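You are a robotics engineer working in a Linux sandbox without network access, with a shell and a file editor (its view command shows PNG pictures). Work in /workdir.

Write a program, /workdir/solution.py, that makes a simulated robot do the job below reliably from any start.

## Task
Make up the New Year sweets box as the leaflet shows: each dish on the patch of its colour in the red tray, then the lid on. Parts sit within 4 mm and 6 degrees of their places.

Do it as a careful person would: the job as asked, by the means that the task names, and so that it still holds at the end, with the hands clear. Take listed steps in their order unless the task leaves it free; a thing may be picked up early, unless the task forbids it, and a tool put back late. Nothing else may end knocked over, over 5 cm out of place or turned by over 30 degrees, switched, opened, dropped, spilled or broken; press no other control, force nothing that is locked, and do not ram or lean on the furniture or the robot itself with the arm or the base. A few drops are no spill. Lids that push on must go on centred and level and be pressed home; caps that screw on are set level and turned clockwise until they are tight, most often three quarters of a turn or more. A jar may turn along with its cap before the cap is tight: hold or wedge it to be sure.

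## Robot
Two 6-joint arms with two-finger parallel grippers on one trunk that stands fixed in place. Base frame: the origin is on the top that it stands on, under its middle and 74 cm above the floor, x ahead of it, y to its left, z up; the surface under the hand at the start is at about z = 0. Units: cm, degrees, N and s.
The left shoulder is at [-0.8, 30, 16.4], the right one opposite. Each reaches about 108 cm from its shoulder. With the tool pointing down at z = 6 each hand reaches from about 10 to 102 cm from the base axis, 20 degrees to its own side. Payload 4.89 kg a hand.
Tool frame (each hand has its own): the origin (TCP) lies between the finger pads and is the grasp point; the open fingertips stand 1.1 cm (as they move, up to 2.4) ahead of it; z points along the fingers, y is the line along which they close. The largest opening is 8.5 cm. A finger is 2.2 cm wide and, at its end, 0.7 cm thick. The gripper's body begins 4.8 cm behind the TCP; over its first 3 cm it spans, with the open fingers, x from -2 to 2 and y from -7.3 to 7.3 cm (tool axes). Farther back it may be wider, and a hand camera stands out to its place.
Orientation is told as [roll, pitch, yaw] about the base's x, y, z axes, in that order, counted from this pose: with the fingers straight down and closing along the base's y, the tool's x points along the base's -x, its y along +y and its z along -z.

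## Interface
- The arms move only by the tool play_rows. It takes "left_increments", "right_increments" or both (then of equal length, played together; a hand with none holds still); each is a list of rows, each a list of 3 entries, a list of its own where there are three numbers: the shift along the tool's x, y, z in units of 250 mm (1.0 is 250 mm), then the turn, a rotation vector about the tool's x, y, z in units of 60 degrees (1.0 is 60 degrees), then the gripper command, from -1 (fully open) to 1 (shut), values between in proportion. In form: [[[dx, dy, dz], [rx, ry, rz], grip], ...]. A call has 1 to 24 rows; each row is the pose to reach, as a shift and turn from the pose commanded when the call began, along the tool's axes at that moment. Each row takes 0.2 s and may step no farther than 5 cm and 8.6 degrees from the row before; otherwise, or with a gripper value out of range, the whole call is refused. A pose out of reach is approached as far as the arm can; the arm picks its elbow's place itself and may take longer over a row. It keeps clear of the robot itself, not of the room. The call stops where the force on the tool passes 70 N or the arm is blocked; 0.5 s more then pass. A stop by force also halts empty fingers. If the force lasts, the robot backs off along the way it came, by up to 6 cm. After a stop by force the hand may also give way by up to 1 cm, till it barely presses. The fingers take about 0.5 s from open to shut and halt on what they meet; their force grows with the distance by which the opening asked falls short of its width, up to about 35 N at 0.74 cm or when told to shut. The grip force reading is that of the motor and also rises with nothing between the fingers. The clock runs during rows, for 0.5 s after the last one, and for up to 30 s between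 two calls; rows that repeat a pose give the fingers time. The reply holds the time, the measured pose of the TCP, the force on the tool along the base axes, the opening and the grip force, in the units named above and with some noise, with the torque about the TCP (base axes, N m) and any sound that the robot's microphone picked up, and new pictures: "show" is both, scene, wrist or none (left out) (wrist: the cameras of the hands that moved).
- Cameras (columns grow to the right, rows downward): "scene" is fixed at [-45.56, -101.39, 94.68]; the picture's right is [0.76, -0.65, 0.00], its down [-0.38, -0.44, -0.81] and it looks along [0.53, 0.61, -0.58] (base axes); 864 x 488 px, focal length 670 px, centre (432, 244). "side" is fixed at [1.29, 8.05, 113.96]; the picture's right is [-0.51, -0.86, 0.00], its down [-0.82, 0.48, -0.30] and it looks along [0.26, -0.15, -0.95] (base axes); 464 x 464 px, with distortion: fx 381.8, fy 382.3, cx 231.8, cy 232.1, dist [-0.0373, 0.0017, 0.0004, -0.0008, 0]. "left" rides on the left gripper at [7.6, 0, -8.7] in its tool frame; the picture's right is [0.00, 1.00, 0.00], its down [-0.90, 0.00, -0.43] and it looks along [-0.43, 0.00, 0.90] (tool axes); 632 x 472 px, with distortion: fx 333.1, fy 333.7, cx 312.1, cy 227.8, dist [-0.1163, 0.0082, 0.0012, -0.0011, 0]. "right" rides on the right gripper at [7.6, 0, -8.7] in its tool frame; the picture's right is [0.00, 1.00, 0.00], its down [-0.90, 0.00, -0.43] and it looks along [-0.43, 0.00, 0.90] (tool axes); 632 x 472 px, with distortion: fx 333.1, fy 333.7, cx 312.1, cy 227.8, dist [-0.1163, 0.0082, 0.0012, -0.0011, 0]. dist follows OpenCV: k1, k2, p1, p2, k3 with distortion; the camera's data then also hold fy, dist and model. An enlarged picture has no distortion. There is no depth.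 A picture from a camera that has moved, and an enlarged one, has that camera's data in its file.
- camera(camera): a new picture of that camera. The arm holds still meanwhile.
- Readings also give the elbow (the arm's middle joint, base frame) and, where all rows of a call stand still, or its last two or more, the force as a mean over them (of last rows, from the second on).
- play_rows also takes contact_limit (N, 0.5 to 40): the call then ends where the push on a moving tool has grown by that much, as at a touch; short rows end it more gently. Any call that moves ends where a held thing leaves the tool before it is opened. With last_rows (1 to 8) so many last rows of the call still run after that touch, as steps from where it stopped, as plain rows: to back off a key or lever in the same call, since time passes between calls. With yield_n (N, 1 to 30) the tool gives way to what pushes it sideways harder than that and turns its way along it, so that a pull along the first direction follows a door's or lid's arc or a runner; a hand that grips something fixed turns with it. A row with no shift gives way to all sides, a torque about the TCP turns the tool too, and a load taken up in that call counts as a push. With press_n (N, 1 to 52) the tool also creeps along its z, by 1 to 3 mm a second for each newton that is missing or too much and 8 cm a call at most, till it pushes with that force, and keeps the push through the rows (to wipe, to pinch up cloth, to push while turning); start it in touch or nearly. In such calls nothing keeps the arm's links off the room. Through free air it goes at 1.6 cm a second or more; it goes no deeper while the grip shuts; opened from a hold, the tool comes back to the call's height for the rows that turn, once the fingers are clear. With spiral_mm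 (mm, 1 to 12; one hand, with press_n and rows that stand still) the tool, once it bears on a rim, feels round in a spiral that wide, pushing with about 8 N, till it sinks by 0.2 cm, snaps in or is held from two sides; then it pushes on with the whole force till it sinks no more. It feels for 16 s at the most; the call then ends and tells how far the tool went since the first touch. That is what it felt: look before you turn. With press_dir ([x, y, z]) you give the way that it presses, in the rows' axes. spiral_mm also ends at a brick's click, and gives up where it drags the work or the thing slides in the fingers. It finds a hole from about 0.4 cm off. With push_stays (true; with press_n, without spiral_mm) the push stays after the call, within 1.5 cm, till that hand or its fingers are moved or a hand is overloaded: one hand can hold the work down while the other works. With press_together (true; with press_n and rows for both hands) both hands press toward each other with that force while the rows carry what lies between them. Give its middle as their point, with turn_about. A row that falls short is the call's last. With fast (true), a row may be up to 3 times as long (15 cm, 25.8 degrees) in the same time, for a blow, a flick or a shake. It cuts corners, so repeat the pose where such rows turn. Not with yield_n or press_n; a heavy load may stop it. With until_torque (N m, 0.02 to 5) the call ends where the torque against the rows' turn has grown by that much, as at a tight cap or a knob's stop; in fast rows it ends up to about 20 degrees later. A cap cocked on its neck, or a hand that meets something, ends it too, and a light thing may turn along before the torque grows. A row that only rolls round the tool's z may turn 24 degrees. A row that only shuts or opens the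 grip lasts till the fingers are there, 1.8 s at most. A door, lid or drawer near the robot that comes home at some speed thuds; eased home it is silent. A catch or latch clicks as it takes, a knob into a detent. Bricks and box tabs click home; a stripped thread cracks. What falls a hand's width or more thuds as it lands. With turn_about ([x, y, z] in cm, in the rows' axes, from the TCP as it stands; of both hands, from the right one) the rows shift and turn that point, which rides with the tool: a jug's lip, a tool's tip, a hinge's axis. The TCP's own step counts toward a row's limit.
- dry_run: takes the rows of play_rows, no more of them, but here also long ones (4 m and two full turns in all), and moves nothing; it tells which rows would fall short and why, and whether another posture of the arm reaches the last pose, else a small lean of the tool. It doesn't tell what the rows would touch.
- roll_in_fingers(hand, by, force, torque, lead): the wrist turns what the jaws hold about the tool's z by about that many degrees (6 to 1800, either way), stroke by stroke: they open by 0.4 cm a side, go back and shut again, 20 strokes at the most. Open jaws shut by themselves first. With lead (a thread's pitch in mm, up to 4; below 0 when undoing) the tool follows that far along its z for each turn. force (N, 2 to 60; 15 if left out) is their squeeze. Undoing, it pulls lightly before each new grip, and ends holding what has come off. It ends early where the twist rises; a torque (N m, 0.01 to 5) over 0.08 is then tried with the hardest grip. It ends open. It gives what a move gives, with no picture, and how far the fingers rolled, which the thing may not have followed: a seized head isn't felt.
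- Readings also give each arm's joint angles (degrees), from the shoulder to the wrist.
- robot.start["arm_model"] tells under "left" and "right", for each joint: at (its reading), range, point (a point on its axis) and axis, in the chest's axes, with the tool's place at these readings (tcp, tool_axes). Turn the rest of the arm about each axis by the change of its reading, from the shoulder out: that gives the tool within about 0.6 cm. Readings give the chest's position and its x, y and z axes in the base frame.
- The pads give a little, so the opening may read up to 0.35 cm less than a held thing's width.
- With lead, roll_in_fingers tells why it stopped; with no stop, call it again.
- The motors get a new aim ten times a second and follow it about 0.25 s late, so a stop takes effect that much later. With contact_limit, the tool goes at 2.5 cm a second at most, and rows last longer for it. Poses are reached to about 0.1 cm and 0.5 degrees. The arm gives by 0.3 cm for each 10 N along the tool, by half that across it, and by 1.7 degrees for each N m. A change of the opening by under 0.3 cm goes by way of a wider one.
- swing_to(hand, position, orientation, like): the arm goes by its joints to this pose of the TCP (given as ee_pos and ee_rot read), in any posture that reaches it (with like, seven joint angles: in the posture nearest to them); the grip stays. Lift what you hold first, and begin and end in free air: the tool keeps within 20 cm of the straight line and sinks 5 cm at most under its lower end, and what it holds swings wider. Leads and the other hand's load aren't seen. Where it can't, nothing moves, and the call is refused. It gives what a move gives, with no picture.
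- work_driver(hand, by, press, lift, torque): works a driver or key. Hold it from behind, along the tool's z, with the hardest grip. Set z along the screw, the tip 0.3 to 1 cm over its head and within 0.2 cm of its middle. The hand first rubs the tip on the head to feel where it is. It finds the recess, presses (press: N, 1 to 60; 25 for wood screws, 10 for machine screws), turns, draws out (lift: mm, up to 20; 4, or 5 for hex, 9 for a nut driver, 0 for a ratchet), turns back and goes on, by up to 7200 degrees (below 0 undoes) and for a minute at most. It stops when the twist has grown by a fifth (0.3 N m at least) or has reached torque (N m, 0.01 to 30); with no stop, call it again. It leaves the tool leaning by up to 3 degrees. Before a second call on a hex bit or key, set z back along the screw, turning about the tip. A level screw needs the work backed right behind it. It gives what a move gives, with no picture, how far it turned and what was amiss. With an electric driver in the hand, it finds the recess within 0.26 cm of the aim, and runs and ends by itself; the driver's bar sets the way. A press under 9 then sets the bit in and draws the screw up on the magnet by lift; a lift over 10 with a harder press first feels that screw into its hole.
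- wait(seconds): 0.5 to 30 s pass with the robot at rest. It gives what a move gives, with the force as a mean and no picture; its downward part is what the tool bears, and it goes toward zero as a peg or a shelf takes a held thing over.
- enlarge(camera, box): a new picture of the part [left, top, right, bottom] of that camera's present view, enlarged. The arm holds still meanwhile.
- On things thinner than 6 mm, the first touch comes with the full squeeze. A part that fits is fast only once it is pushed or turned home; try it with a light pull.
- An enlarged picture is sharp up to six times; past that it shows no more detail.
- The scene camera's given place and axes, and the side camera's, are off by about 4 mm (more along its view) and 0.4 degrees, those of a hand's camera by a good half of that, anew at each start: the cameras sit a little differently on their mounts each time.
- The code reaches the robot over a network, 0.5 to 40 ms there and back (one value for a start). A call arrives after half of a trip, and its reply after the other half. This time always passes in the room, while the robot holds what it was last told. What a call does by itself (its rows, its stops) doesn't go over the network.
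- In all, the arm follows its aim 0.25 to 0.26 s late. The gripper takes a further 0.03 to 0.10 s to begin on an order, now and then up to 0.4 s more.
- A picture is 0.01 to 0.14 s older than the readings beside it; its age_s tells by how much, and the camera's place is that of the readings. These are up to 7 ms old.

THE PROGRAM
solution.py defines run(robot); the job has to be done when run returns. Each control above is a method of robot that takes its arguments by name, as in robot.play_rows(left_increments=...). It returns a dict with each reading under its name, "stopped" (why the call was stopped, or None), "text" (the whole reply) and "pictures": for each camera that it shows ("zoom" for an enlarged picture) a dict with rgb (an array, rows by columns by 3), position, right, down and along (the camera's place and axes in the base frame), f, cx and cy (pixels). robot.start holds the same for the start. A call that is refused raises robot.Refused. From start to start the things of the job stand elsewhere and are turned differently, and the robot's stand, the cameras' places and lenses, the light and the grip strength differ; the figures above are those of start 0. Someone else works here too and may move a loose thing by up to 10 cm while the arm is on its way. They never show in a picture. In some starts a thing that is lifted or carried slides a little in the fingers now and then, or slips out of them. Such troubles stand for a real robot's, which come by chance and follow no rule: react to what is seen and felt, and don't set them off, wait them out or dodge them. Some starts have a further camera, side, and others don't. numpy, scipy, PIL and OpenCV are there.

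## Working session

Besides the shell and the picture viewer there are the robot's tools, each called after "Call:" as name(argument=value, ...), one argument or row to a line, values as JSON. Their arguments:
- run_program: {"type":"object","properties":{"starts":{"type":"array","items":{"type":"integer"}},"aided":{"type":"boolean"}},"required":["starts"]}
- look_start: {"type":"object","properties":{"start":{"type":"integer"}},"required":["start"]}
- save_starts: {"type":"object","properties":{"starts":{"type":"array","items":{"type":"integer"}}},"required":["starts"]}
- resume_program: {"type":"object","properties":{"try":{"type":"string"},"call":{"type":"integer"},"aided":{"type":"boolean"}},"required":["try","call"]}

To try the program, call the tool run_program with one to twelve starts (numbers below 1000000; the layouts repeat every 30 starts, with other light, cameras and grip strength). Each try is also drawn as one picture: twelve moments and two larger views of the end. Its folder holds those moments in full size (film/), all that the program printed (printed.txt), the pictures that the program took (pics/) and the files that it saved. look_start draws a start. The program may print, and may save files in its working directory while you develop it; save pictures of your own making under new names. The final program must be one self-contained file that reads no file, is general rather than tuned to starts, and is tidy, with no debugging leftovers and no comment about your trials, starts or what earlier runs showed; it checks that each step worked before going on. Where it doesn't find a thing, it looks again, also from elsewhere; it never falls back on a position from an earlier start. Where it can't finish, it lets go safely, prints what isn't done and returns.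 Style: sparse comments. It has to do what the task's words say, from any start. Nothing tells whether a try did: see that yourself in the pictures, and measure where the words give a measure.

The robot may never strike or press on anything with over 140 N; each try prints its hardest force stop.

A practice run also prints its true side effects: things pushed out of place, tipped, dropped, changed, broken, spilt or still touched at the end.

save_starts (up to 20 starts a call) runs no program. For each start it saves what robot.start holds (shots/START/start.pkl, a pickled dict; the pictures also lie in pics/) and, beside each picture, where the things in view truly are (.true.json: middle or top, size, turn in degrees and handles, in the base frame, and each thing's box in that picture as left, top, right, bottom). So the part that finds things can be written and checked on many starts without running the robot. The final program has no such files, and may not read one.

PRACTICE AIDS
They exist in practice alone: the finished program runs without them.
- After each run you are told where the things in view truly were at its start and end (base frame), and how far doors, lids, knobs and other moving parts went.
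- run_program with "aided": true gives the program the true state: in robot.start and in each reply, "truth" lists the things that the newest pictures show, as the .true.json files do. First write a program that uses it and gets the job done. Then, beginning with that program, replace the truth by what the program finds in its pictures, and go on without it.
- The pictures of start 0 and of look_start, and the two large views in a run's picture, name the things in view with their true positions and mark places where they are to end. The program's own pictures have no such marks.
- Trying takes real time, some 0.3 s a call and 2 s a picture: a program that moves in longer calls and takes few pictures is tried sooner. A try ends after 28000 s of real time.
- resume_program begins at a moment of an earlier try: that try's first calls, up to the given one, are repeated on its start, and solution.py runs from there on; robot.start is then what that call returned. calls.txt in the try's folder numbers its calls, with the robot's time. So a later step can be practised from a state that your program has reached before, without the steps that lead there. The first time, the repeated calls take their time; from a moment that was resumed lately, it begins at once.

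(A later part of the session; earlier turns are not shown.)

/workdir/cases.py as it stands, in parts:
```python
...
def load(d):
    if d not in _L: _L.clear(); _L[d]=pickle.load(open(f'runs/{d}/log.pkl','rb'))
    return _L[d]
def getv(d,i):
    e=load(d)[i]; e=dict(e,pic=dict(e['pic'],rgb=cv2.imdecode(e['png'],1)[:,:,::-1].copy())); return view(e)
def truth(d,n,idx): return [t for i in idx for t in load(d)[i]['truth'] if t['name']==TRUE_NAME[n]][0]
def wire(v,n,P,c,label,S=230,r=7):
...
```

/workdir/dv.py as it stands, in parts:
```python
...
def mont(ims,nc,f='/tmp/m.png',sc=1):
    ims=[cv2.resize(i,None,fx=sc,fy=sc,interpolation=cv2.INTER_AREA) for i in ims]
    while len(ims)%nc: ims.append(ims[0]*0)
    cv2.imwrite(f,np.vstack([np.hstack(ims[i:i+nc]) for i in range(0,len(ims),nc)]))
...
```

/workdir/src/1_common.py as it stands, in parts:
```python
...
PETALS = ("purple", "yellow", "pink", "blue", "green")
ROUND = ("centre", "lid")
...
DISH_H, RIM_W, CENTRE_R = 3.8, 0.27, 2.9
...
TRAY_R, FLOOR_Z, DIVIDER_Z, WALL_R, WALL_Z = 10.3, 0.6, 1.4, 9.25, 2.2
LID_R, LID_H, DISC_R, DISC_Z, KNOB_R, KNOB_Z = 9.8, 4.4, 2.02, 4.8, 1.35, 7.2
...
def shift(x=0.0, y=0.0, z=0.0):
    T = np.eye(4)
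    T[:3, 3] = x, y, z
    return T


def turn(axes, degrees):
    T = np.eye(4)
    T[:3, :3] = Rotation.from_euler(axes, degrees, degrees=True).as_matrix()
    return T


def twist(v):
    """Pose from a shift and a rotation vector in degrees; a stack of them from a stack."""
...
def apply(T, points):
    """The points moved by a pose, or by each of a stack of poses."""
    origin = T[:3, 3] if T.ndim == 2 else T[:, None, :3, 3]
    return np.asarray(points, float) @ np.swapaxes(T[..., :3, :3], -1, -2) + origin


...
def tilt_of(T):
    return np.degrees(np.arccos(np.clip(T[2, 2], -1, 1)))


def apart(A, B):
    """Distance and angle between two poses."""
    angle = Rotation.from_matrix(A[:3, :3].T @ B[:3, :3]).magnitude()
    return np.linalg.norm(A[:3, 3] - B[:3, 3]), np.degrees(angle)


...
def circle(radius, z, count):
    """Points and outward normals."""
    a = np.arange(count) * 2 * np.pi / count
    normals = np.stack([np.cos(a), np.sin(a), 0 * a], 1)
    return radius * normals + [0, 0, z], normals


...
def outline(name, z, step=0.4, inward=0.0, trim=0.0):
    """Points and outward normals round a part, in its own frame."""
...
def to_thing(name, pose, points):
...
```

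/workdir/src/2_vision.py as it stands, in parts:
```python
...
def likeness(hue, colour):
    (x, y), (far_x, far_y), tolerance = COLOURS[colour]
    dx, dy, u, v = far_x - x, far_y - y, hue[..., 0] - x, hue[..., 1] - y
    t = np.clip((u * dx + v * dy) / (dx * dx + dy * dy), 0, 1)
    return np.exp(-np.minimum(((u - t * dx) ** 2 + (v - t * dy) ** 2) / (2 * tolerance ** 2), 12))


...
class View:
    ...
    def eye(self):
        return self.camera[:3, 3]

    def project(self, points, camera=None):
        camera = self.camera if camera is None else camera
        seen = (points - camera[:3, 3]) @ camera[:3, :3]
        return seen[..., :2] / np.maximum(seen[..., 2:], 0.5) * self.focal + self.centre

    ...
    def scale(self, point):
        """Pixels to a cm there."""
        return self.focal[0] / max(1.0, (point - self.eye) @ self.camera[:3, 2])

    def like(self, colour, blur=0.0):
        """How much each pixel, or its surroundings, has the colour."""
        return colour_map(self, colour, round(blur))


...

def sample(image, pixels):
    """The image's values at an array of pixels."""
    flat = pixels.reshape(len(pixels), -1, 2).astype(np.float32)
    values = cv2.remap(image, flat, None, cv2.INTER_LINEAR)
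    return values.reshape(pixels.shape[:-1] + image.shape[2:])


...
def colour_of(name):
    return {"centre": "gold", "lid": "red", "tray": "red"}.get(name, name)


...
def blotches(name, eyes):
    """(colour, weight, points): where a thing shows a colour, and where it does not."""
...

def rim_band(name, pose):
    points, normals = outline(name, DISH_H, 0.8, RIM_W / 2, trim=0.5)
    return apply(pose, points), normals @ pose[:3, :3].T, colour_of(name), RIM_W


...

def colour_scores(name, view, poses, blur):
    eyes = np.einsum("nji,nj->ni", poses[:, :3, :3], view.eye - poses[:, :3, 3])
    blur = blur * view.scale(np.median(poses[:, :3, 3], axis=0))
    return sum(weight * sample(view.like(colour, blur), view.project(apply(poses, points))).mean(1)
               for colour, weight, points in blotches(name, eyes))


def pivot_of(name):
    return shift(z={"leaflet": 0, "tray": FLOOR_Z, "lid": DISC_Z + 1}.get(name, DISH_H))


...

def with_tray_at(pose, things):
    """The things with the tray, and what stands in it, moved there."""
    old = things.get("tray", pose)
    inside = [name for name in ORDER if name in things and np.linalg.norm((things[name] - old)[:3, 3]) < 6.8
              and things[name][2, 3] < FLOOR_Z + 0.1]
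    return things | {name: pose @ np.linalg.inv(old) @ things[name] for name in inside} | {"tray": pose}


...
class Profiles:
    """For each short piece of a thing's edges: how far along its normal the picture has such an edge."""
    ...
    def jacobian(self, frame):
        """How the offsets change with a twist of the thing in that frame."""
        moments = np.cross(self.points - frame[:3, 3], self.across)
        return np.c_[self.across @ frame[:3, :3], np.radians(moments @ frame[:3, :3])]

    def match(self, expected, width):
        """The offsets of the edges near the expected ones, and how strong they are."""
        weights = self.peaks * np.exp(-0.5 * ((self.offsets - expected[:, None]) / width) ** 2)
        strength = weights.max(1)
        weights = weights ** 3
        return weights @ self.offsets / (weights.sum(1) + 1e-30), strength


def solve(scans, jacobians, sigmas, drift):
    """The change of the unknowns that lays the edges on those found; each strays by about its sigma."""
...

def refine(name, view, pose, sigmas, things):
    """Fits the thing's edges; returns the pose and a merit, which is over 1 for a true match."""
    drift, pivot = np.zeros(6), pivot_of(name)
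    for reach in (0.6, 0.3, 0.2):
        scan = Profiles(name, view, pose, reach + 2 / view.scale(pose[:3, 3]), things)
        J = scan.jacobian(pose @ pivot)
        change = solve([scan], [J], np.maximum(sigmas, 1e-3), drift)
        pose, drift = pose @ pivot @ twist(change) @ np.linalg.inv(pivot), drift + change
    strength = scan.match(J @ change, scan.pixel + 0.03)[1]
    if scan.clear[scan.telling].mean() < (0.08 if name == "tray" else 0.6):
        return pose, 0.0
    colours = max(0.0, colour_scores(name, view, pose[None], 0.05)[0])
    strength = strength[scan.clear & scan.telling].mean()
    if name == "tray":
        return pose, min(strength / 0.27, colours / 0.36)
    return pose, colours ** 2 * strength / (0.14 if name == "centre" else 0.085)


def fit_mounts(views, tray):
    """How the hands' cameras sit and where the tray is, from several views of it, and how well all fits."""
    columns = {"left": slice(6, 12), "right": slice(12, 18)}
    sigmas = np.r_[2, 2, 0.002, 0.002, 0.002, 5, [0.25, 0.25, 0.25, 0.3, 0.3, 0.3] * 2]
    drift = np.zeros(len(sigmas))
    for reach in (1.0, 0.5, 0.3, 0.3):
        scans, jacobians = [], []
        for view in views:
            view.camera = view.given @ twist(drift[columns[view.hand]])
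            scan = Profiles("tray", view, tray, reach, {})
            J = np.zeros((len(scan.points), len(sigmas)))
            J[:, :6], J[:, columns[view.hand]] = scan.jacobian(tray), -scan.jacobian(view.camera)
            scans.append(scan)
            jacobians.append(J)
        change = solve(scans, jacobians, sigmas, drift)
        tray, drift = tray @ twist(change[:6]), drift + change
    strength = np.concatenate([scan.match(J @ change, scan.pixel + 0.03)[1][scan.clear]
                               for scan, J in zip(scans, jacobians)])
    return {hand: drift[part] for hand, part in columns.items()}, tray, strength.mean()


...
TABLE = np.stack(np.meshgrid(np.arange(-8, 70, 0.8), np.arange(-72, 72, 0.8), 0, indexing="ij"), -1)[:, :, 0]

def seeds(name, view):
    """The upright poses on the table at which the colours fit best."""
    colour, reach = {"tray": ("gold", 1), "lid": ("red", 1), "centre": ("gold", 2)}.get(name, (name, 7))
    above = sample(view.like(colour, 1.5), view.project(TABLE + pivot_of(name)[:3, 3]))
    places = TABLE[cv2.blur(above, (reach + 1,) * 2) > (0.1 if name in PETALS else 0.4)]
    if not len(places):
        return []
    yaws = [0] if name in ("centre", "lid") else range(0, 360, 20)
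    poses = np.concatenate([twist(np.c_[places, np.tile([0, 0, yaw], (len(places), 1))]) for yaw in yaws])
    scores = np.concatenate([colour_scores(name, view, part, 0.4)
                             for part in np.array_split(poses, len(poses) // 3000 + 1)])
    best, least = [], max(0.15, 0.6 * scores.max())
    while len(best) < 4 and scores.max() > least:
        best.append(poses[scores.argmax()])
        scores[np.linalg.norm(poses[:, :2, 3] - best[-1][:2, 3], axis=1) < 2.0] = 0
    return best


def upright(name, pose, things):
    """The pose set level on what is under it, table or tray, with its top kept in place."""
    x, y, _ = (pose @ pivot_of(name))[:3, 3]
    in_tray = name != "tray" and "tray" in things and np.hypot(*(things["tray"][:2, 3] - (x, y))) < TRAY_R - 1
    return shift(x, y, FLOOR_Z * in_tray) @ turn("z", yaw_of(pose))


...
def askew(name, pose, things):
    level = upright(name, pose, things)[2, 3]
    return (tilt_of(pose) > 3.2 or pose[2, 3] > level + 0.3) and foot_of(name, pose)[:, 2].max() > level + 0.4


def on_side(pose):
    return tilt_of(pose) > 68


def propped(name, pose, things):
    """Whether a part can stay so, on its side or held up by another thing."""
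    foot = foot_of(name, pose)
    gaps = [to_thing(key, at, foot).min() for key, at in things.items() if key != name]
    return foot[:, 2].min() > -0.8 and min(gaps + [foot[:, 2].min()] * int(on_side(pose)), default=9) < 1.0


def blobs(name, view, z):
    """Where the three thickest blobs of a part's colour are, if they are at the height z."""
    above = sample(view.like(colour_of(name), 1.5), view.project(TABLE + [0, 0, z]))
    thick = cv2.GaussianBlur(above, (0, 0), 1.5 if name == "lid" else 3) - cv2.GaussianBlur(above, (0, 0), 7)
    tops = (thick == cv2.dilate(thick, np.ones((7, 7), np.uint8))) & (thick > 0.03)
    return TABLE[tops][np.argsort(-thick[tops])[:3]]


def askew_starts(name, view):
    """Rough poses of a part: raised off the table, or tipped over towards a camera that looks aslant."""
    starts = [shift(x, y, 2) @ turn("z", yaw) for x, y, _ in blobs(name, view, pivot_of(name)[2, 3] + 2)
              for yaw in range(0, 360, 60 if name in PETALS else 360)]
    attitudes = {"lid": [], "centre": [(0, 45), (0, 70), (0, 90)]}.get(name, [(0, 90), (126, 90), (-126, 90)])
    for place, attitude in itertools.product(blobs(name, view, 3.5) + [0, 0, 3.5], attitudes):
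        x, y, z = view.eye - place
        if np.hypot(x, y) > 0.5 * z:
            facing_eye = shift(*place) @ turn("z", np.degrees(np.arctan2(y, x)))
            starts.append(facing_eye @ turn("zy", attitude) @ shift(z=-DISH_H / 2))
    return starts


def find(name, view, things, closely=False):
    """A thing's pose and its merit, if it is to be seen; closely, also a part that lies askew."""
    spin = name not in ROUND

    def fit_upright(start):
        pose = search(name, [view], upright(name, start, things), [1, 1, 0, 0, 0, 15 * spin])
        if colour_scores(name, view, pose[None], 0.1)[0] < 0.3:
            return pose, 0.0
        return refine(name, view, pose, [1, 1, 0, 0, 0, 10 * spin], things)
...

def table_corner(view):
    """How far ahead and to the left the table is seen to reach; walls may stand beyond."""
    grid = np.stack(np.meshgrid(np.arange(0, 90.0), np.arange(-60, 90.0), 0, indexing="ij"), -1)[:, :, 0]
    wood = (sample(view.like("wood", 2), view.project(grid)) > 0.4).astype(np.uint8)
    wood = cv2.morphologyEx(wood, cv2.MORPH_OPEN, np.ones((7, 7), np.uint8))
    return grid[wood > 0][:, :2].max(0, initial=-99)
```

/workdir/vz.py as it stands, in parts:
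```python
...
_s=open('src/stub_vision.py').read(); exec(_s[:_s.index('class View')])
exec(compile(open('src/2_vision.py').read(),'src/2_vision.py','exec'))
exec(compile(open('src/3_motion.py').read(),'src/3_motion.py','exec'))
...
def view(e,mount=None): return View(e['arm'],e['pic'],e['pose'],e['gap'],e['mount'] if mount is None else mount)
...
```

View /tmp/m.png

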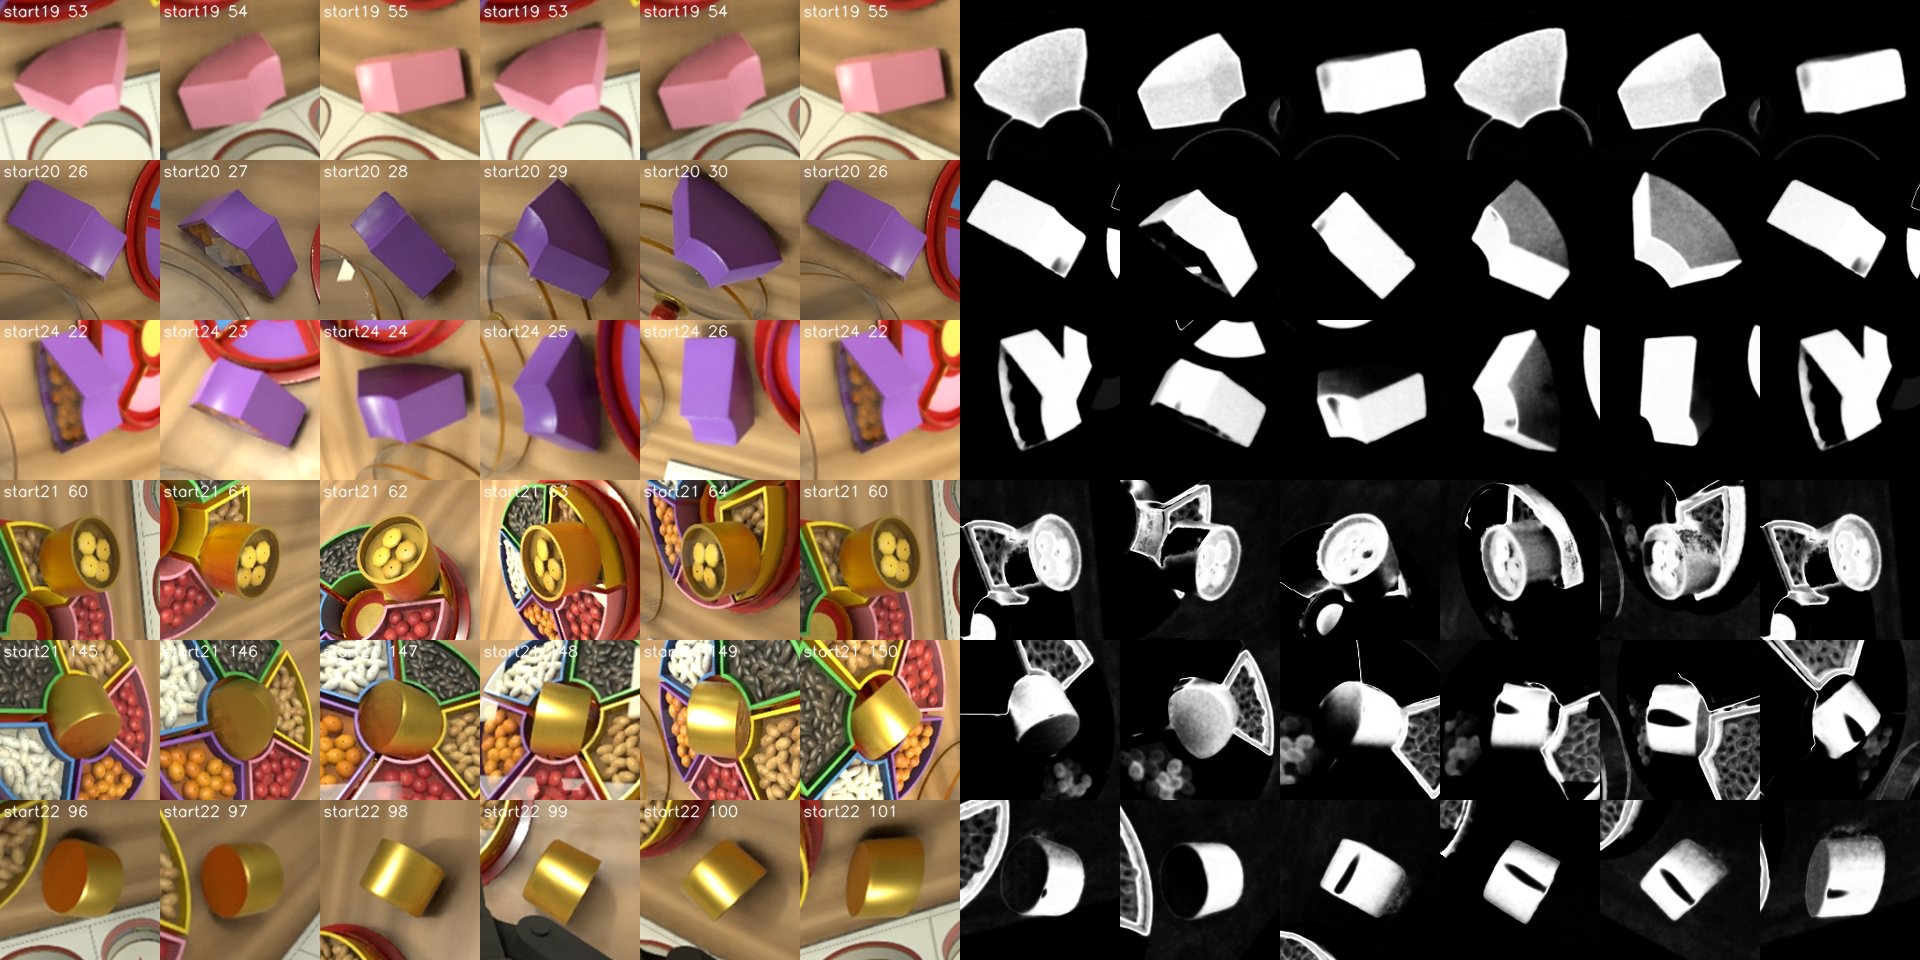

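```bash
cd /workdir && export OMP_NUM_THREADS=1 OPENBLAS_NUM_THREADS=1 && cat > cases2.py <<'E'
from cases import *
C2=[('023_start13','yellow',range(29,34)),('023_start13','green',range(61,67)),('023_start14','purple',range(20,30)),('023_start15','purple',range(20,24)),('023_start15','yellow',range(33,43)),
('023_start16','yellow',range(29,33)),('023_start18','purple',range(20,24)),('023_start18','pink',range(38,48)),('023_start6','purple',range(20,24)),('024_start19','purple',range(20,24)),('024_start19','yellow',range(31,35)),
('023_start16','green',range(54,70)),('023_start6','yellow',range(34,50)),
('024_start19','pink',range(49,56)),('024_start19','pink',range(126,135)),('024_start19','pink',range(245,256)),('024_start20','purple',range(25,31)),('024_start20','purple',range(35,41)),('024_start24','purple',range(21,27)),('024_start24','purple',range(28,37)),
('023_start13','centre',range(74,82)),('024_start21','centre',range(59,65)),('024_start22','centre',range(56,63)),('024_start22','centre',range(72,78)),('024_start22','centre',range(86,91)),
('024_start21','centre',range(123,130)),('024_start21','centre',range(144,151)),('024_start22','centre',range(95,102)),
('024_start23','lid',range(62,72)),('024_start23','lid',range(80,90)),('024_start23','lid',range(91,100)),('024_start23','lid',range(105,114))]
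def case(k,most=7):
    d,n,idx=C2[k]; t=truth(d,n,idx); V=[getv(d,i) for i in idx]; c=np.array(t['centre'])
    V=[v for v in V if sample(v.clear,v.project(c[None])[None])[0,0]>0.5 and np.linalg.norm(v.eye-c)<42]
    ch=V[:1]
    u=lambda v:(v.eye-c)/np.linalg.norm(v.eye-c)
    while len(ch)<min(most,len(V)):
        v=max(V,key=lambda v:min(np.linalg.norm(u(v)-u(w)) for w in ch))
        if min(np.linalg.norm(u(v)-u(w)) for w in ch)<0.05: break
        ch.append(v)
    th=dict(load(d)[idx[0]]['things']); th.pop(n,None)
    base=max(np.degrees(np.arccos(min(1,u(a)@u(b)))) for a in ch for b in ch)
    return n,ch,t,th,base
def err(n,P,t): return (P@[-0.085*(n in PETALS),0,{'lid':3.6}.get(n,1.9),1])[:3]-t['centre']
E
cat > t32.py <<'E'
from cases2 import *
import sys
@functools.cache
def skin(name):
    """Points and outward normals over a dish, and the area of its colour that each stands for."""
    grid = np.array(list(itertools.product(np.arange(-4.4, 5, 0.8), np.arange(-4.4, 5, 0.8), [0.0])))
    under = grid[to_thing(name, shift(z=-2), grid) < 0]
    top = grid[to_thing(name, shift(z=-2), grid) < -0.7] + [0, 0, DISH_H]
    rim = outline(name, DISH_H, 0.8, RIM_W / 2)[0]
    parts = [(*outline(name, z, 0.9), 0.7) for z in (0.45, 1.4, 2.4, 3.35)]
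    parts += [(under, [0, 0, -1], 0.64), (top, [0, 0, 1], -0.3 if name in PETALS else 0.64), (rim, [0, 0, 1], 0.5)]
    return [np.concatenate([np.broadcast_to(part[k], (len(part[0]), 3)[:2 - k // 2]) for part in parts]) for k in range(3)]
@functools.lru_cache(maxsize=24)
def tint(view, colour, blur):
    sure = np.clip(1.5 + np.log(likeness(view.hue, colour)) / 2, -1, 1) * view.clear
    return cv2.GaussianBlur(sure, (0, 0), blur)
def cover_scores(name, view, poses, blur):
    points, normals, areas = skin(name)
    eyes = np.einsum("nji,nj->ni", poses[:, :3, :3], view.eye - poses[:, :3, 3])
    shown = ((eyes @ normals.T - (points * normals).sum(1)) / np.linalg.norm(eyes, axis=1, keepdims=True)).clip(0) * areas
    blur = max(1,round(blur * view.scale(np.median(poses[:, :3, 3], axis=0))))
    return (shown * sample(tint(view, colour_of(name), blur), view.project(apply(poses, points)))).sum(1) / 35
def search2(name, views, poses, spread, score, count=600):
    random, pivot = np.random.default_rng(0), shift(z=DISC_Z+1 if name=='lid' else DISH_H/2)
    for k, blur in enumerate((0.5, 0.5, 0.4, 0.3, 0.3, 0.2, 0.2, 0.1, 0.1)):
        steps = pivot @ twist(random.uniform(-1, 1, (count, 6)) * spread * 0.7 ** k) @ np.linalg.inv(pivot)
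        poses = np.concatenate([poses, poses[np.arange(count) % len(poses)] @ steps])
        scores = np.mean([score(name, view, poses, blur) for view in views],axis=0)
        poses = poses[np.argsort(-scores)[:count // 30]]
    return poses[0], scores.max()
def locate(name, views, near):
    grid = np.array(list(itertools.product(*(np.arange(-16, 17.0) + near[k] for k in (0, 1)), np.arange(2, 7.5))))
    if name=='lid' or (name=='centre' and MODE!='skin'):
        poses=twist(np.c_[grid-[0,0,2],0*grid]); score=colour_scores
        votes=sum(colour_scores(name,v,poses,0.5) for v in views); grid=poses[:,:3,3]+[0,0,1.9]
    else:
        score=cover_scores
        votes = sum(sample(tint(v, colour_of(name), round(1.3*v.scale(near))), v.project(grid)[:,None])[:,0] for v in views)
    fits=[]
    for _ in range(2):
        p=grid[votes.argmax()]; votes[np.linalg.norm(grid-p,axis=1)<4]=-99
        tilts=(0,) if name=='lid' else (0,45,90,135,180)
        for tilt in tilts:
            spins=range(0,360,30) if name in PETALS and 0<tilt<180 else [0]
            starts=np.array([shift(*p)@turn('zyz',(s,tilt,h))@shift(z=-DISH_H/2) for s in spins for h in range(0,360,30)])
            fits.append(search2(name,views,starts,np.array([1.2,1.2,1.2,22,22,22]),score))
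    return sorted(fits,key=lambda f:-f[1])
if __name__=='__main__':
  MODE=sys.argv[1]; ims=[]
  for k in eval(sys.argv[2]):
    n,V,t,th,base=case(k); t0=time.time(); F=locate(n,V,np.array(t['centre'])+[4,-3,0]); P,m=F[0]
    alt=[f for f in F if np.degrees(np.arccos(np.clip(f[0][:3,2]@P[:3,2],-1,1)))>40 or apart(f[0],P)[0]>3][:1]
    print(k,C2[k][0],n,len(V),'base %.0f'%base,'m %.2f'%m,'alt %.2f'%(alt[0][1] if alt else 0),err(n,P,t),'tilt %.0f/%s'%(tilt_of(P),t['tilt']),'%.0fs'%(time.time()-t0),flush=True)
    ims+=[wire(v,n,P,t['centre'],f'{k}',S=190) for v in (V+V)[:2]]
  mont(ims,10)
E
python3 t32.py skin "range(28)"; python3 t32.py col "range(20,32)"
```

```text
0 023_start13 yellow 5 base 37 m 0.22 alt 0.22 [ 9.03 14.7   0.45] tilt 111/18 18s
1 023_start13 green 6 base 53 m 0.61 alt 0.55 [-0.22  0.01 -0.1 ] tilt 137/34 19s
2 023_start14 purple 5 base 20 m 0.29 alt 0.13 [ 1.19  0.58 -0.29] tilt 42/25 16s
3 023_start15 purple 4 base 28 m 0.62 alt 0.25 [ 0.09  0.1  -0.5 ] tilt 8/0 11s
4 023_start15 yellow 4 base 21 m 0.49 alt 0.41 [ 0.22  0.1  -0.7 ] tilt 27/25 9s
5 023_start16 yellow 4 base 24 m 0.50 alt 0.47 [ 0.06 -0.36 -2.03] tilt 150/1 10s
6 023_start18 purple 4 base 34 m 0.00 alt 0.00 [20.7 -4.9  3.2] tilt 116/14 9s
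7 023_start18 pink 3 base 22 m 0.49 alt 0.31 [ 0.03 -0.35 -0.68] tilt 24/30 7s
8 023_start6 purple 4 base 62 m 0.69 alt 0.36 [-0.05  0.09 -0.27] tilt 41/39 10s
9 024_start19 purple 4 base 22 m 0.00 alt 0.00 [21.28  8.45  5.18] tilt 23/0 9s
10 024_start19 yellow 3 base 22 m 0.54 alt 0.51 [ 0.3   0.07 -0.07] tilt 168/7 8s
11 023_start16 green 5 base 19 m 1.14 alt 0.97 [-0.52  0.4  -2.71] tilt 118/90 12s
12 023_start6 yellow 7 base 40 m 1.05 alt 0.91 [ 0.15  0.11 -0.27] tilt 94/90 21s
13 024_start19 pink 7 base 79 m 1.13 alt 0.99 [ 0.28  0.07 -0.15] tilt 94/90 20s
14 024_start19 pink 7 base 82 m 0.93 alt 0.80 [ 0.12  0.07 -0.15] tilt 94/90 22s
15 024_start19 pink 7 base 79 m 0.92 alt 0.82 [ 0.26 -0.01 -0.21] tilt 93/90 19s
16 024_start20 purple 6 base 82 m 0.89 alt 0.72 [ 0.02 -0.19 -0.04] tilt 91/90 17s
17 024_start20 purple 6 base 84 m 0.88 alt 0.64 [-0.15  0.1   0.05] tilt 90/90 17s
18 024_start24 purple 6 base 90 m 0.75 alt 0.62 [ 0.02 -0.16  0.04] tilt 88/90 17s
19 024_start24 purple 6 base 77 m 1.01 alt 0.80 [-0.08  0.03 -0.22] tilt 178/180 16s
20 023_start13 centre 4 base 35 m 0.66 alt 0.58 [ 0.35  0.33 -2.49] tilt 151/50 7s
21 024_start21 centre 6 base 103 m 0.62 alt 0.52 [-0.94  0.32 -1.17] tilt 176/0 12s
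22 024_start22 centre 7 base 75 m 0.65 alt 0.53 [-0.34  0.68 -1.01] tilt 160/0 15s
23 024_start22 centre 3 base 9 m 0.88 alt 0.88 [ 2.31 -0.09 -7.76] tilt 134/0 4s
24 024_start22 centre 3 base 13 m 0.88 alt 0.88 [ 1.8  0.3 -7.2] tilt 138/0 4s
25 024_start21 centre 7 base 91 m 0.67 alt 0.56 [ 0.08  1.1  -0.62] tilt 167/180 14s
26 024_start21 centre 7 base 86 m 0.64 alt 0.54 [ 1.73  5.56 -1.09] tilt 175/121 14s
27 024_start22 centre 7 base 80 m 0.59 alt 0.52 [-5.68 -7.4   0.22] tilt 167/90 14s
20 023_start13 centre 4 base 35 m 0.74 alt 0.74 [-2.21  0.68 -0.9 ] tilt 91/50 4s
21 024_start21 centre 6 base 103 m 0.79 alt 0.66 [-0.03  0.02 -0.07] tilt 2/0 6s
22 024_start22 centre 7 base 75 m 0.70 alt 0.66 [-0.3  -0.02 -0.18] tilt 22/0 6s
23 024_start22 centre 3 base 9 m 0.92 alt 0.89 [0.27 0.62 0.11] tilt 38/0 2s
24 024_start22 centre 3 base 13 m 0.93 alt 0.88 [ 0.18 -0.45 -0.09] tilt 27/0 2s
25 024_start21 centre 7 base 91 m 0.82 alt 0.76 [ 0.02 -0.02 -0.37] tilt 7/180 6s
26 024_start21 centre 7 base 86 m 0.71 alt 0.65 [0.76 0.1  0.27] tilt 67/121 7s
27 024_start22 centre 7 base 80 m 0.72 alt 0.68 [1.05 2.3  1.08] tilt 118/90 6s
28 024_start23 lid 7 base 22 m 0.82 alt 0.00 [ 0.73  0.09 -0.43] tilt 14/14 3s
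29 024_start23 lid 6 base 23 m 0.83 alt 0.00 [ 0.68  0.05 -0.45] tilt 13/14 2s
30 024_start23 lid 5 base 17 m 0.85 alt 0.52 [ 0.65  0.09 -0.21] tilt 16/15 2s
31 024_start23 lid 7 base 26 m 0.77 alt 0.00 [ 0.51  0.14 -0.25] tilt 19/19 3s
```

```bash
cd /workdir && export OMP_NUM_THREADS=1 OPENBLAS_NUM_THREADS=1 && cat > t33.py <<'E'
from t32 import *
def refine2(name, views, pose, sigmas, things):
    drift, pivot = np.zeros(6), pivot_of(name)
    for reach in (0.6, 0.3, 0.2):
        scans = [Profiles(name, view, pose, reach + 2 / view.scale(pose[:3, 3]), things) for view in views]
        jacobians = [scan.jacobian(pose @ pivot) for scan in scans]
        change = solve(scans, jacobians, np.maximum(sigmas, 1e-3), drift)
        pose, drift = pose @ pivot @ twist(change) @ np.linalg.inv(pivot), drift + change
    ms=[]
    for view,scan,J in zip(views,scans,jacobians):
        strength = scan.match(J @ change, scan.pixel + 0.03)[1]
        if scan.clear[scan.telling].mean() < 0.6: ms.append(np.nan); continue
        colours = max(0.0, colour_scores(name, view, pose[None], 0.05)[0])
        strength = strength[scan.clear & scan.telling].mean()
        ms.append(colours ** 2 * strength / (0.14 if name == "centre" else 0.085))
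    return pose, np.nan_to_num(ms).mean(), np.array(ms)
def locate1(name, views, near, things):
    grid = np.array(list(itertools.product(*(np.arange(-14, 15.0) + near[k] for k in (0, 1)), np.arange(0, 5))))
    yaws=range(0,360,30) if name in PETALS else [0]
    poses=np.concatenate([twist(np.c_[grid,np.tile([0,0,y],(len(grid),1))]) for y in yaws])
    votes=np.concatenate([sum(colour_scores(name,v,part,0.6) for v in views) for part in np.array_split(poses,len(poses)//3000+1)])
    fits=[]
    for _ in range(3):
        P=poses[votes.argmax()]; votes[np.linalg.norm(poses[:,:2,3]-P[:2,3],axis=1)<2.5]=-99
        for sp in (0.3,1):
            Q=search2(name,views,P[None],sp*np.array([1.5,1.5,1.5,35,35,25*(name in PETALS)]),colour_scores)[0]
            fits.append(refine2(name,views,Q,[1,1,0.6,5,5,10*(name in PETALS)],things))
    return sorted(fits,key=lambda f:-f[1])
if __name__=='__main__':
  ims=[]
  for k in eval(sys.argv[1]):
    n,V,t,th,base=case(k); t0=time.time(); F=locate1(n,V,np.array(t['centre'])+[4,-3,0],th); P,m,ms=F[0]
    alt=[f for f in F if apart(f[0],P)[0]>1][:1]
    print(k,C2[k][0],n,len(V),'base %.0f'%base,'m %.2f'%m,'alt %.2f'%(alt[0][1] if alt else 0),err(n,P,t),'tilt %.0f/%s'%(tilt_of(P),t['tilt']),ms.round(1),'%.0fs'%(time.time()-t0),flush=True)
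    ims+=[wire(v,n,P,t['centre'],f'{k}',S=190) for v in (V+V)[:2]]
  mont(ims,10,f=sys.argv[2])
E
(python3 t33.py "range(16)" /tmp/m1.png > /tmp/o1 2>&1 &  python3 t33.py "range(16,32)" /tmp/m2.png > /tmp/o2 2>&1; wait); cat /tmp/o1 /tmp/o2
```

```text
0 023_start13 yellow 5 base 37 m 3.62 alt 0.04 [ 0.01 -0.02  0.05] tilt 19/18 [0.8 6.2 4.6 0.9 5.6] 13s
1 023_start13 green 6 base 53 m 4.78 alt 0.04 [-0.09  0.   -0.02] tilt 34/34 [5.5 4.  5.8 4.4 4.4 4.5] 27s
2 023_start14 purple 5 base 20 m 5.36 alt 0.05 [ 0.11 -0.01  0.01] tilt 25/25 [5.8 4.3 6.  4.3 6.3] 10s
3 023_start15 purple 4 base 28 m 4.78 alt 0.02 [-0.01 -0.07 -0.01] tilt 0/0 [4.9 5.4 3.6 5.2] 9s
4 023_start15 yellow 4 base 21 m 5.61 alt 0.08 [-0.07  0.03  0.06] tilt 25/25 [6.6 4.7 6.5 4.7] 10s
5 023_start16 yellow 4 base 24 m 5.61 alt 0.06 [0.03 0.03 0.05] tilt 1/1 [6.1 5.9 5.1 5.2] 11s
6 023_start18 purple 4 base 34 m 5.43 alt 0.04 [ 0.   -0.01 -0.03] tilt 14/14 [5.6 5.5 4.6 5.9] 13s
7 023_start18 pink 3 base 22 m 3.63 alt 0.01 [ 0.03 -0.01  0.06] tilt 29/30 [4.  2.9 4. ] 7s
8 023_start6 purple 4 base 62 m 0.17 alt 0.03 [ 0.72 -0.19 -0.72] tilt 36/39 [0.1 0.3 0.  0.2] 12s
9 024_start19 purple 4 base 22 m 4.59 alt 0.08 [ 0.01 -0.06  0.03] tilt 0/0 [4.8 4.9 5.2 3.5] 12s
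10 024_start19 yellow 3 base 22 m 5.67 alt 0.03 [-0.   -0.01  0.07] tilt 6/7 [6.5 4.9 5.5] 9s
11 023_start16 green 5 base 19 m 0.03 alt 0.03 [-3.73  1.58  4.3 ] tilt 95/90 [0.1 0.  0.  0.  0. ] 13s
12 023_start6 yellow 7 base 40 m 0.01 alt 0.01 [-7.02  3.03 -3.31] tilt 101/90 [0. 0. 0. 0. 0. 0. 0.] 42s
13 024_start19 pink 7 base 79 m 0.06 alt 0.03 [-5.47  2.71 -2.56] tilt 95/90 [0.1 0.  0.  nan 0.1 0.  0.1] 47s
14 024_start19 pink 7 base 82 m 0.01 alt 0.01 [-4.96  3.35 -1.45] tilt 77/90 [ 0. nan nan nan  0.  0.  0.] 46s
15 024_start19 pink 7 base 79 m 0.00 alt 0.00 [-4.73 -1.78 -2.1 ] tilt 64/90 [ 0.  0.  0. nan  0. nan  0.] 45s
16 024_start20 purple 6 base 82 m 0.01 alt 0.00 [-4.38  3.37  2.37] tilt 30/90 [0.  0.1 0.  0.  0.  0. ] 23s
17 024_start20 purple 6 base 84 m 0.01 alt 0.01 [-4.86 -6.65  0.12] tilt 55/90 [0.  0.  0.  0.  0.1 0. ] 24s
18 024_start24 purple 6 base 90 m 0.00 alt 0.00 [-8.85  0.24 -0.53] tilt 89/90 [0. 0. 0. 0. 0. 0.] 33s
19 024_start24 purple 6 base 77 m 0.00 alt 0.00 [ 15.95 -14.74  -1.33] tilt 17/180 [ 0.  0. nan nan  0. nan] 40s
20 023_start13 centre 4 base 35 m 0.91 alt 0.82 [-0.32  0.72 -2.17] tilt 25/50 [0.9 0.4 1.  1.2] 3s
21 024_start21 centre 6 base 103 m 2.49 alt 0.39 [-0.02  0.02 -0.02] tilt 0/0 [3.8 2.  3.9 1.4 1.8 2. ] 4s
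22 024_start22 centre 7 base 75 m 1.99 alt 1.12 [ 0.02  0.02 -0.03] tilt 0/0 [3.8 1.7 0.6 2.6 1.6 3.7 0. ] 6s
23 024_start22 centre 3 base 9 m 3.09 alt 2.58 [-0.2   0.26 -0.13] tilt 9/0 [3.2 3.3 2.8] 2s
24 024_start22 centre 3 base 13 m 3.24 alt 1.29 [-0.16 -0.3  -0.18] tilt 9/0 [3.5 2.7 3.6] 2s
25 024_start21 centre 7 base 91 m 0.84 alt 0.23 [ 0.    0.   -0.09] tilt 1/180 [0.8 1.  1.3 0.8 0.6 0.7 0.6] 5s
26 024_start21 centre 7 base 86 m 0.50 alt 0.45 [ 0.2   0.56 -0.55] tilt 34/121 [0.5 0.3 0.2 0.6 0.8 0.4 0.8] 5s
27 024_start22 centre 7 base 80 m 0.26 alt 0.13 [ 0.48 -0.4  -0.14] tilt 26/90 [0.5 0.3 0.4 0.1 0.2 0.3 0.2] 4s
28 024_start23 lid 7 base 22 m 2.28 alt 0.19 [ 0.13 -0.02  0.06] tilt 11/14 [2.3 2.  2.6 2.3 2.4 1.8 2.5] 10s
29 024_start23 lid 6 base 23 m 2.12 alt 0.25 [ 0.32  0.1  -0.02] tilt 14/14 [2.1 2.1 2.4 2.  2.  2.2] 8s
30 024_start23 lid 5 base 17 m 2.67 alt 0.35 [ 0.1  -0.04  0.2 ] tilt 12/15 [2.7 2.1 2.7 2.9 2.9] 8s
31 024_start23 lid 7 base 26 m 2.07 alt 0.50 [0.12 0.04 0.08] tilt 17/19 [2.1 1.9 1.9 2.2 2.3 2.1 2.1] 11s
```

```bash
cd /workdir && export OMP_NUM_THREADS=1 OPENBLAS_NUM_THREADS=1 && python3 - <<'E'
p='src/2_vision.py'; s=open(p).read()
def rep(a,b,cnt=1):
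    global s
    assert s.count(a)==cnt,(a,s.count(a)); s=s.replace(a,b)
def between(a,b,new):
    global s
    i=s.index(a); j=s.index(b,i); s=s[:i]+new+s[j:]

rep('''def sample(image, pixels):''','''@functools.lru_cache(maxsize=24)
def tint_map(view, colour, blur):
    """Near 1 where the picture has roughly the colour, near -1 where it has not, 0 behind the hand."""
    tint = np.clip(1.5 + np.log(likeness(view.hue, colour)) / 2, -1, 1) * view.clear
    return cv2.GaussianBlur(tint, (0, 0), blur)


def sample(image, pixels):''')

rep('''def rim_band(name, pose):''','''@functools.cache
def skin(name):
    """Points and outward normals all over a petal, and how much of its colour each stands for."""
    grid = np.array(list(itertools.product(np.arange(-4.4, 5, 0.8), np.arange(-4.4, 5, 0.8), [0.0])))
    depth = -to_thing(name, shift(z=-DISH_H / 2), grid)
    faces = [(*outline(name, z, 0.9), 0.02) for z in (0.45, 1.4, 2.4, 3.35)]
    faces += [(grid[depth > 0], [0, 0, -1], 0.018), (grid[depth > 0.7] + [0, 0, DISH_H], [0, 0, 1], -0.009),
              (outline(name, DISH_H, 0.8, RIM_W / 2)[0], [0, 0, 1], 0.014)]
    faces = [(points, normals + 0 * points, np.full(len(points), share)) for points, normals, share in faces]
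    return [np.concatenate(column) for column in zip(*faces)]


def rim_band(name, pose):''')

between('def colour_scores(name, view, poses, blur):','def with_tray_at(','''def eyes_for(view, poses):
    """The camera's place in the frame of each pose."""
    return np.einsum("nji,nj->ni", poses[:, :3, :3], view.eye - poses[:, :3, 3])


def colour_scores(name, view, poses, blur):
    blur = blur * view.scale(np.median(poses[:, :3, 3], axis=0))
    return sum(weight * sample(view.like(colour, blur), view.project(apply(poses, points))).mean(1)
               for colour, weight, points in blotches(name, eyes_for(view, poses)))


def cover_scores(name, view, poses, blur):
    """How much of its colour a petal covers in the picture, less what else it covers."""
    points, normals, shares = skin(name)
    eyes = eyes_for(view, poses)
    shown = (eyes @ normals.T - (points * normals).sum(1)) / np.linalg.norm(eyes, axis=1, keepdims=True)
    tint = tint_map(view, name, max(1, round(blur * view.scale(np.median(poses[:, :3, 3], axis=0)))))
    return (shown.clip(0) * shares * sample(tint, view.project(apply(poses, points)))).sum(1)


def pivot_of(name):
    return shift(z={"leaflet": 0, "tray": FLOOR_Z, "lid": DISC_Z + 1}.get(name, DISH_H))


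def search(name, views, starts, spread, count=150, scores_of=colour_scores):
    """The pose near the starts whose colours fit the pictures best, by ever finer random trials."""
    random, pivot = np.random.default_rng(0), pivot_of(name)
    poses = np.reshape(starts, (-1, 4, 4))
    for k, blur in enumerate((0.4, 0.3, 0.2, 0.2, 0.1)):
        steps = pivot @ twist(random.uniform(-1, 1, (count, 6)) * spread * 0.6 ** k) @ np.linalg.inv(pivot)
        poses = np.concatenate([poses, poses[np.arange(count) % len(poses)] @ steps])
        scores = np.mean([scores_of(name, view, poses, blur) for view in views], axis=0)
        poses = poses[np.argsort(-scores)[:count // 30]]
    return poses[0], scores.max()


''')

between('def refine(name, view, pose, sigmas, things):','def fit_mounts(','''def refine(name, views, pose, sigmas, things):
    """Fits the thing's edges; returns the pose and a merit, which is over 1 for a true match."""
    drift, pivot = np.zeros(6), pivot_of(name)
    for reach in (0.6, 0.3, 0.2):
        scans = [Profiles(name, view, pose, reach + 2 / view.scale(pose[:3, 3]), things) for view in views]
        jacobians = [scan.jacobian(pose @ pivot) for scan in scans]
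        change = solve(scans, jacobians, np.maximum(sigmas, 1e-3), drift)
        pose, drift = pose @ pivot @ twist(change) @ np.linalg.inv(pivot), drift + change
    merits = np.zeros(len(views))
    for k, (view, scan, J) in enumerate(zip(views, scans, jacobians)):
        if scan.clear[scan.telling].mean() > (0.08 if name == "tray" else 0.6):
            colours = max(0.0, colour_scores(name, view, pose[None], 0.05)[0])
            strength = scan.match(J @ change, scan.pixel + 0.03)[1][scan.clear & scan.telling].mean()
            merits[k] = (min(strength / 0.27, colours / 0.36) if name == "tray" else
                         colours ** 2 * strength / (0.14 if name == "centre" else 0.085))
    return pose, merits.mean()


''')

between('def seeds(name, view):','def upright(','''def standing(places, yaws):
    return np.concatenate([twist(np.c_[places, np.tile([0, 0, yaw], (len(places), 1))]) for yaw in yaws])


def peaks(poses, scores, count, least=-np.inf):
    """The best poses, each some way from the others."""
    best = []
    while len(best) < count and scores.max() > least:
        best.append(poses[scores.argmax()])
        scores = np.where(np.linalg.norm(poses[:, :2, 3] - best[-1][:2, 3], axis=1) < 2.0, -np.inf, scores)
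    return best


def rough_scores(name, views, poses, blur):
    return np.concatenate([sum(colour_scores(name, view, part, blur) for view in views)
                           for part in np.array_split(poses, len(poses) // 3000 + 1)])


def seeds(name, view):
    """The upright poses on the table at which the colours fit best."""
    colour, reach = {"tray": ("gold", 1), "lid": ("red", 1), "centre": ("gold", 2)}.get(name, (name, 7))
    above = sample(view.like(colour, 1.5), view.project(TABLE + pivot_of(name)[:3, 3]))
    places = TABLE[cv2.blur(above, (reach + 1,) * 2) > (0.1 if name in PETALS else 0.4)]
    if not len(places):
        return []
    poses = standing(places, [0] if name in ROUND else range(0, 360, 20))
    scores = rough_scores(name, [view], poses, 0.4)
    return peaks(poses, scores, 4, max(0.15, 0.6 * scores.max()))


''')

between('def on_side(pose):','def table_corner(','''def on_side(pose):
    return tilt_of(pose) > 68


def best_of(fits):
    return max(fits, key=lambda fit: fit[1], default=(None, 0.0))


def freedom(name):
    return [1, 1, 0.6, 5, 5, 10 * (name in PETALS)]


def find(name, view, things, closely=False):
    """The pose of a thing that is seen to stand upright; closely, also of one that is a little askew."""
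    spin = name not in ROUND

    def fit_upright(start):
        pose, score = search(name, [view], upright(name, start, things), [1, 1, 0, 0, 0, 15 * spin])
        return refine(name, [view], pose, [1, 1, 0, 0, 0, 10 * spin], things) if score > 0.3 else (pose, 0.0)

    known = [things[name]] if name in things else []
    pose, merit = best_of(map(fit_upright, known + seeds(name, view)))
    if closely and merit:
        starts = pose, search(name, [view], pose, [1, 1, 0.8, 14, 14, 12 * spin], 600)[0]
        free, free_merit = best_of(refine(name, [view], start, freedom(name), things) for start in starts)
        if free_merit > max(1.0, 1.15 * merit) and askew(name, free, things):
            return free
    return pose if merit > 1 else None


def find_askew(name, views, near, things):
    """The pose of a part that rests anyhow about a place, from views all round it; None if there is none."""
    spin = name in PETALS
    places = np.array(list(itertools.product(range(-16, 17), range(-16, 17), range(5)))) + near * [1, 1, 0]
    poses = standing(places, range(0, 360, 30 if spin else 360))
    pivot = pivot_of(name)
    tips = [np.eye(4)] + [pivot @ twist([0, 0, 0, *axis]) @ np.linalg.inv(pivot)
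                          for axis in circle(20 if name == "lid" else 38, 0, 5)[0]]
    starts = [pose @ tip for pose in peaks(poses, rough_scores(name, views, poses, 0.6), 3) for tip in tips]
    fits = [search(name, views, start, [1.5, 1.5, 1.5, 18, 18, 20 * spin], 900) for start in starts]
    pose, merit = best_of(refine(name, views, pose, freedom(name), things) for pose, score in fits if score > 0.3)
    if merit > 1:
        return pose if askew(name, pose, things) else upright(name, pose, things)
    return find_fallen(name, views, places + [0, 0, 2]) if spin else None


def find_fallen(name, views, places):
    """The pose of a petal that has tipped over at one of the places, from its outlines; None if there is none."""
    tints = sum(sample(tint_map(view, name, 15), view.project(places)[:, None])[:, 0] for view in views)
    turns = np.array([[turn("zyz", (spin, tilt, heading)) @ shift(z=-DISH_H / 2) for spin in range(0, 360, 30)
                       for heading in range(0, 360, 30)] for tilt in (90, 180)])
    fits = [search(name, views, middle @ starts, [1.2, 1.2, 1.2, 20, 20, 20], 1500, cover_scores)
            for middle in peaks(standing(places, [0]), tints, 3) for starts in turns]
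    pose, score = best_of(fits)
    return pose if score > 0.6 and on_side(pose) else None


def fit_held(name, view, guess, things):
    """The pose of a part in the fingers, which close along its x axis; None if it is not there."""
    spin = name in PETALS
    starts = guess, search(name, [view], guess, [0.2, 1.5, 1.2, 15, 2, 15 * spin], 600)[0]
    fits = [refine(name, [view], start, [0.08, 0.6, 0.5, 1.5, 0.6, 5 * spin], things) for start in starts]
    pose, merit = fits[1] if fits[1][1] > 1.25 * fits[0][1] else fits[0]
    return pose if merit > 0.3 else None


def find_leaflet(views):
    pose, score = search("leaflet", views, shift(48), [14, 26, 0, 0, 0, 14], 2400)
    return pose, score * len(views)


''')
open(p,'w').write(s)
E
cat > t34.py <<'E'
from cases2 import *
import sys
_b=best_of; LAST=[]
def best_of(f):
    f=list(f); r=_b(f); LAST.append('%.2f(%d)'%(r[1],sum(apart(x[0],r[0])[0]<0.5 for x in f))); return r
ims=[]
for k in eval(sys.argv[1]):
    n,V,t,th,base=case(k); t0=time.time(); LAST.clear(); P=find_askew(n,V,np.array(t['centre'])+[4.3,-3.2,0],th)
    print(k,C2[k][0],n,len(V),'base %.0f'%base,LAST,*(('NONE',t['tilt']) if P is None else (err(n,P,t),'tilt %.0f/%s'%(tilt_of(P),t['tilt']))),'%.0fs'%(time.time()-t0),flush=True)
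    ims+=[wire(v,n,P,t['centre'],f'{k}',S=190) for v in (V+V)[:2]]
mont(ims,10,f=sys.argv[2])
E
(python3 t34.py "range(0,32,2)" /tmp/m1.png > /tmp/o1 2>&1 &  python3 t34.py "range(1,32,2)" /tmp/m2.png > /tmp/o2 2>&1; wait); cat /tmp/o1 /tmp/o2 | sort -n
```

```text
Still running in the background as job /tmp/bash_jobs.1000/c8cff2065203 (pid 16110).
```

```bash
cat /tmp/o1 /tmp/o2 | sort -n
```

```text
0 023_start13 yellow 5 base 37 [] [ 0.01 -0.02  0.04] tilt 19/18 27s
1 023_start13 green 6 base 53 [] [-0.09  0.01 -0.02] tilt 34/34 65s
2 023_start14 purple 5 base 20 [] [ 0.11 -0.01  0.01] tilt 25/25 22s
3 023_start15 purple 4 base 28 [] [-0.01 -0.07 -0.01] tilt 0/0 16s
4 023_start15 yellow 4 base 21 [] [-0.07  0.03  0.05] tilt 25/25 17s
5 023_start16 yellow 4 base 24 [] [0.03 0.03 0.05] tilt 1/1 19s
6 023_start18 purple 4 base 34 [] [ 0.   -0.01 -0.02] tilt 14/14 17s
7 023_start18 pink 3 base 22 [] [ 0.03 -0.01  0.05] tilt 29/30 10s
8 023_start6 purple 4 base 62 [] [ 0.07 -0.   -0.02] tilt 39/39 19s
9 024_start19 purple 4 base 22 [] [ 0.01 -0.06  0.02] tilt 0/0 19s
10 024_start19 yellow 3 base 22 [] [ 0.   -0.01  0.07] tilt 6/7 12s
11 023_start16 green 5 base 19 [] [-0.47  0.76 -3.22] tilt 150/90 32s
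12 023_start6 yellow 7 base 40 [] [ 0.11  0.12 -0.09] tilt 92/90 89s
13 024_start19 pink 7 base 79 [] [ 0.29 -0.04 -0.18] tilt 96/90 91s
14 024_start19 pink 7 base 82 [] [ 0.15  0.08 -0.12] tilt 94/90 94s
15 024_start19 pink 7 base 79 [] [ 0.15 -0.   -0.14] tilt 93/90 95s
16 024_start20 purple 6 base 82 [] [ 0.04 -0.21  0.06] tilt 93/90 81s
17 024_start20 purple 6 base 84 [] [-0.14  0.02  0.07] tilt 90/90 69s
18 024_start24 purple 6 base 90 [] [ 0.08 -0.25 -0.04] tilt 83/90 67s
19 024_start24 purple 6 base 77 [] [-0.09  0.04 -0.2 ] tilt 180/180 69s
20 023_start13 centre 4 base 35 [] NONE 50 6s
21 024_start21 centre 6 base 103 [] [-0.02  0.01 -0.02] tilt 0/0 8s
22 024_start22 centre 7 base 75 [] [ 0.02  0.02 -0.03] tilt 0/0 13s
23 024_start22 centre 3 base 9 [] [-0.18  0.27 -0.16] tilt 9/0 6s
24 024_start22 centre 3 base 13 [] [-0.14 -0.29 -0.22] tilt 9/0 4s
25 024_start21 centre 7 base 91 [] NONE 180 12s
26 024_start21 centre 7 base 86 [] NONE 121 10s
27 024_start22 centre 7 base 80 [] NONE 90 11s
28 024_start23 lid 7 base 22 [] [-0.03  0.07  0.05] tilt 13/14 27s
29 024_start23 lid 6 base 23 [] [0.11 0.07 0.07] tilt 13/14 22s
30 024_start23 lid 5 base 17 [] [-0.01  0.01  0.11] tilt 14/15 17s
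31 024_start23 lid 7 base 26 [] [-0.    0.07  0.05] tilt 19/19 26s
```

```bash
cd /workdir && export OMP_NUM_THREADS=1 OPENBLAS_NUM_THREADS=1 && cat > t35.py <<'E'
from cases2 import *
n,V,t,th,base=case(20); c=np.array(t['centre'])
F=[]
for h in range(0,360,15):
    P=shift(*c)@turn('yz',(50,h))@shift(z=-1.9)
    Q,m=refine(n,V,P,[0.3,0.3,0.3,3,3,0],th); F.append((m,h,Q,np.mean([colour_scores(n,v,Q[None],0.1)[0] for v in V])))
F.sort(key=lambda f:-f[0])
for m,h,Q,s in F[:4]: print('%.2f'%m,h,err(n,Q,t),tilt_of(Q),s)
Q=F[0][2]
print([Profiles(n,v,Q,0.3,th).clear.mean() for v in V])
a=np.hstack([wire(v,n,Q,c,'',S=475) for v in V])
m1=cv2.imread('/tmp/m1.png'); m2=cv2.imread('/tmp/m2.png')
cv2.imwrite('/tmp/m.png',np.vstack([a,m1[190:380],m2[190:380]]))
E
python3 t35.py
```

```text
0.74 150 [0.09 0.21 0.06] 50.52310240287916 0.6776372
0.63 165 [0.2  0.2  0.41] 51.49039781570109 0.6785144
0.62 225 [ 0.26 -0.08 -0.17] 55.24831722706689 0.6184302
0.53 240 [0.05 0.09 0.02] 52.18399370490341 0.6029002
[np.float64(0.7142857142857143), np.float64(0.8571428571428571), np.float64(0.6666666666666666), np.float64(0.5714285714285714)]
```

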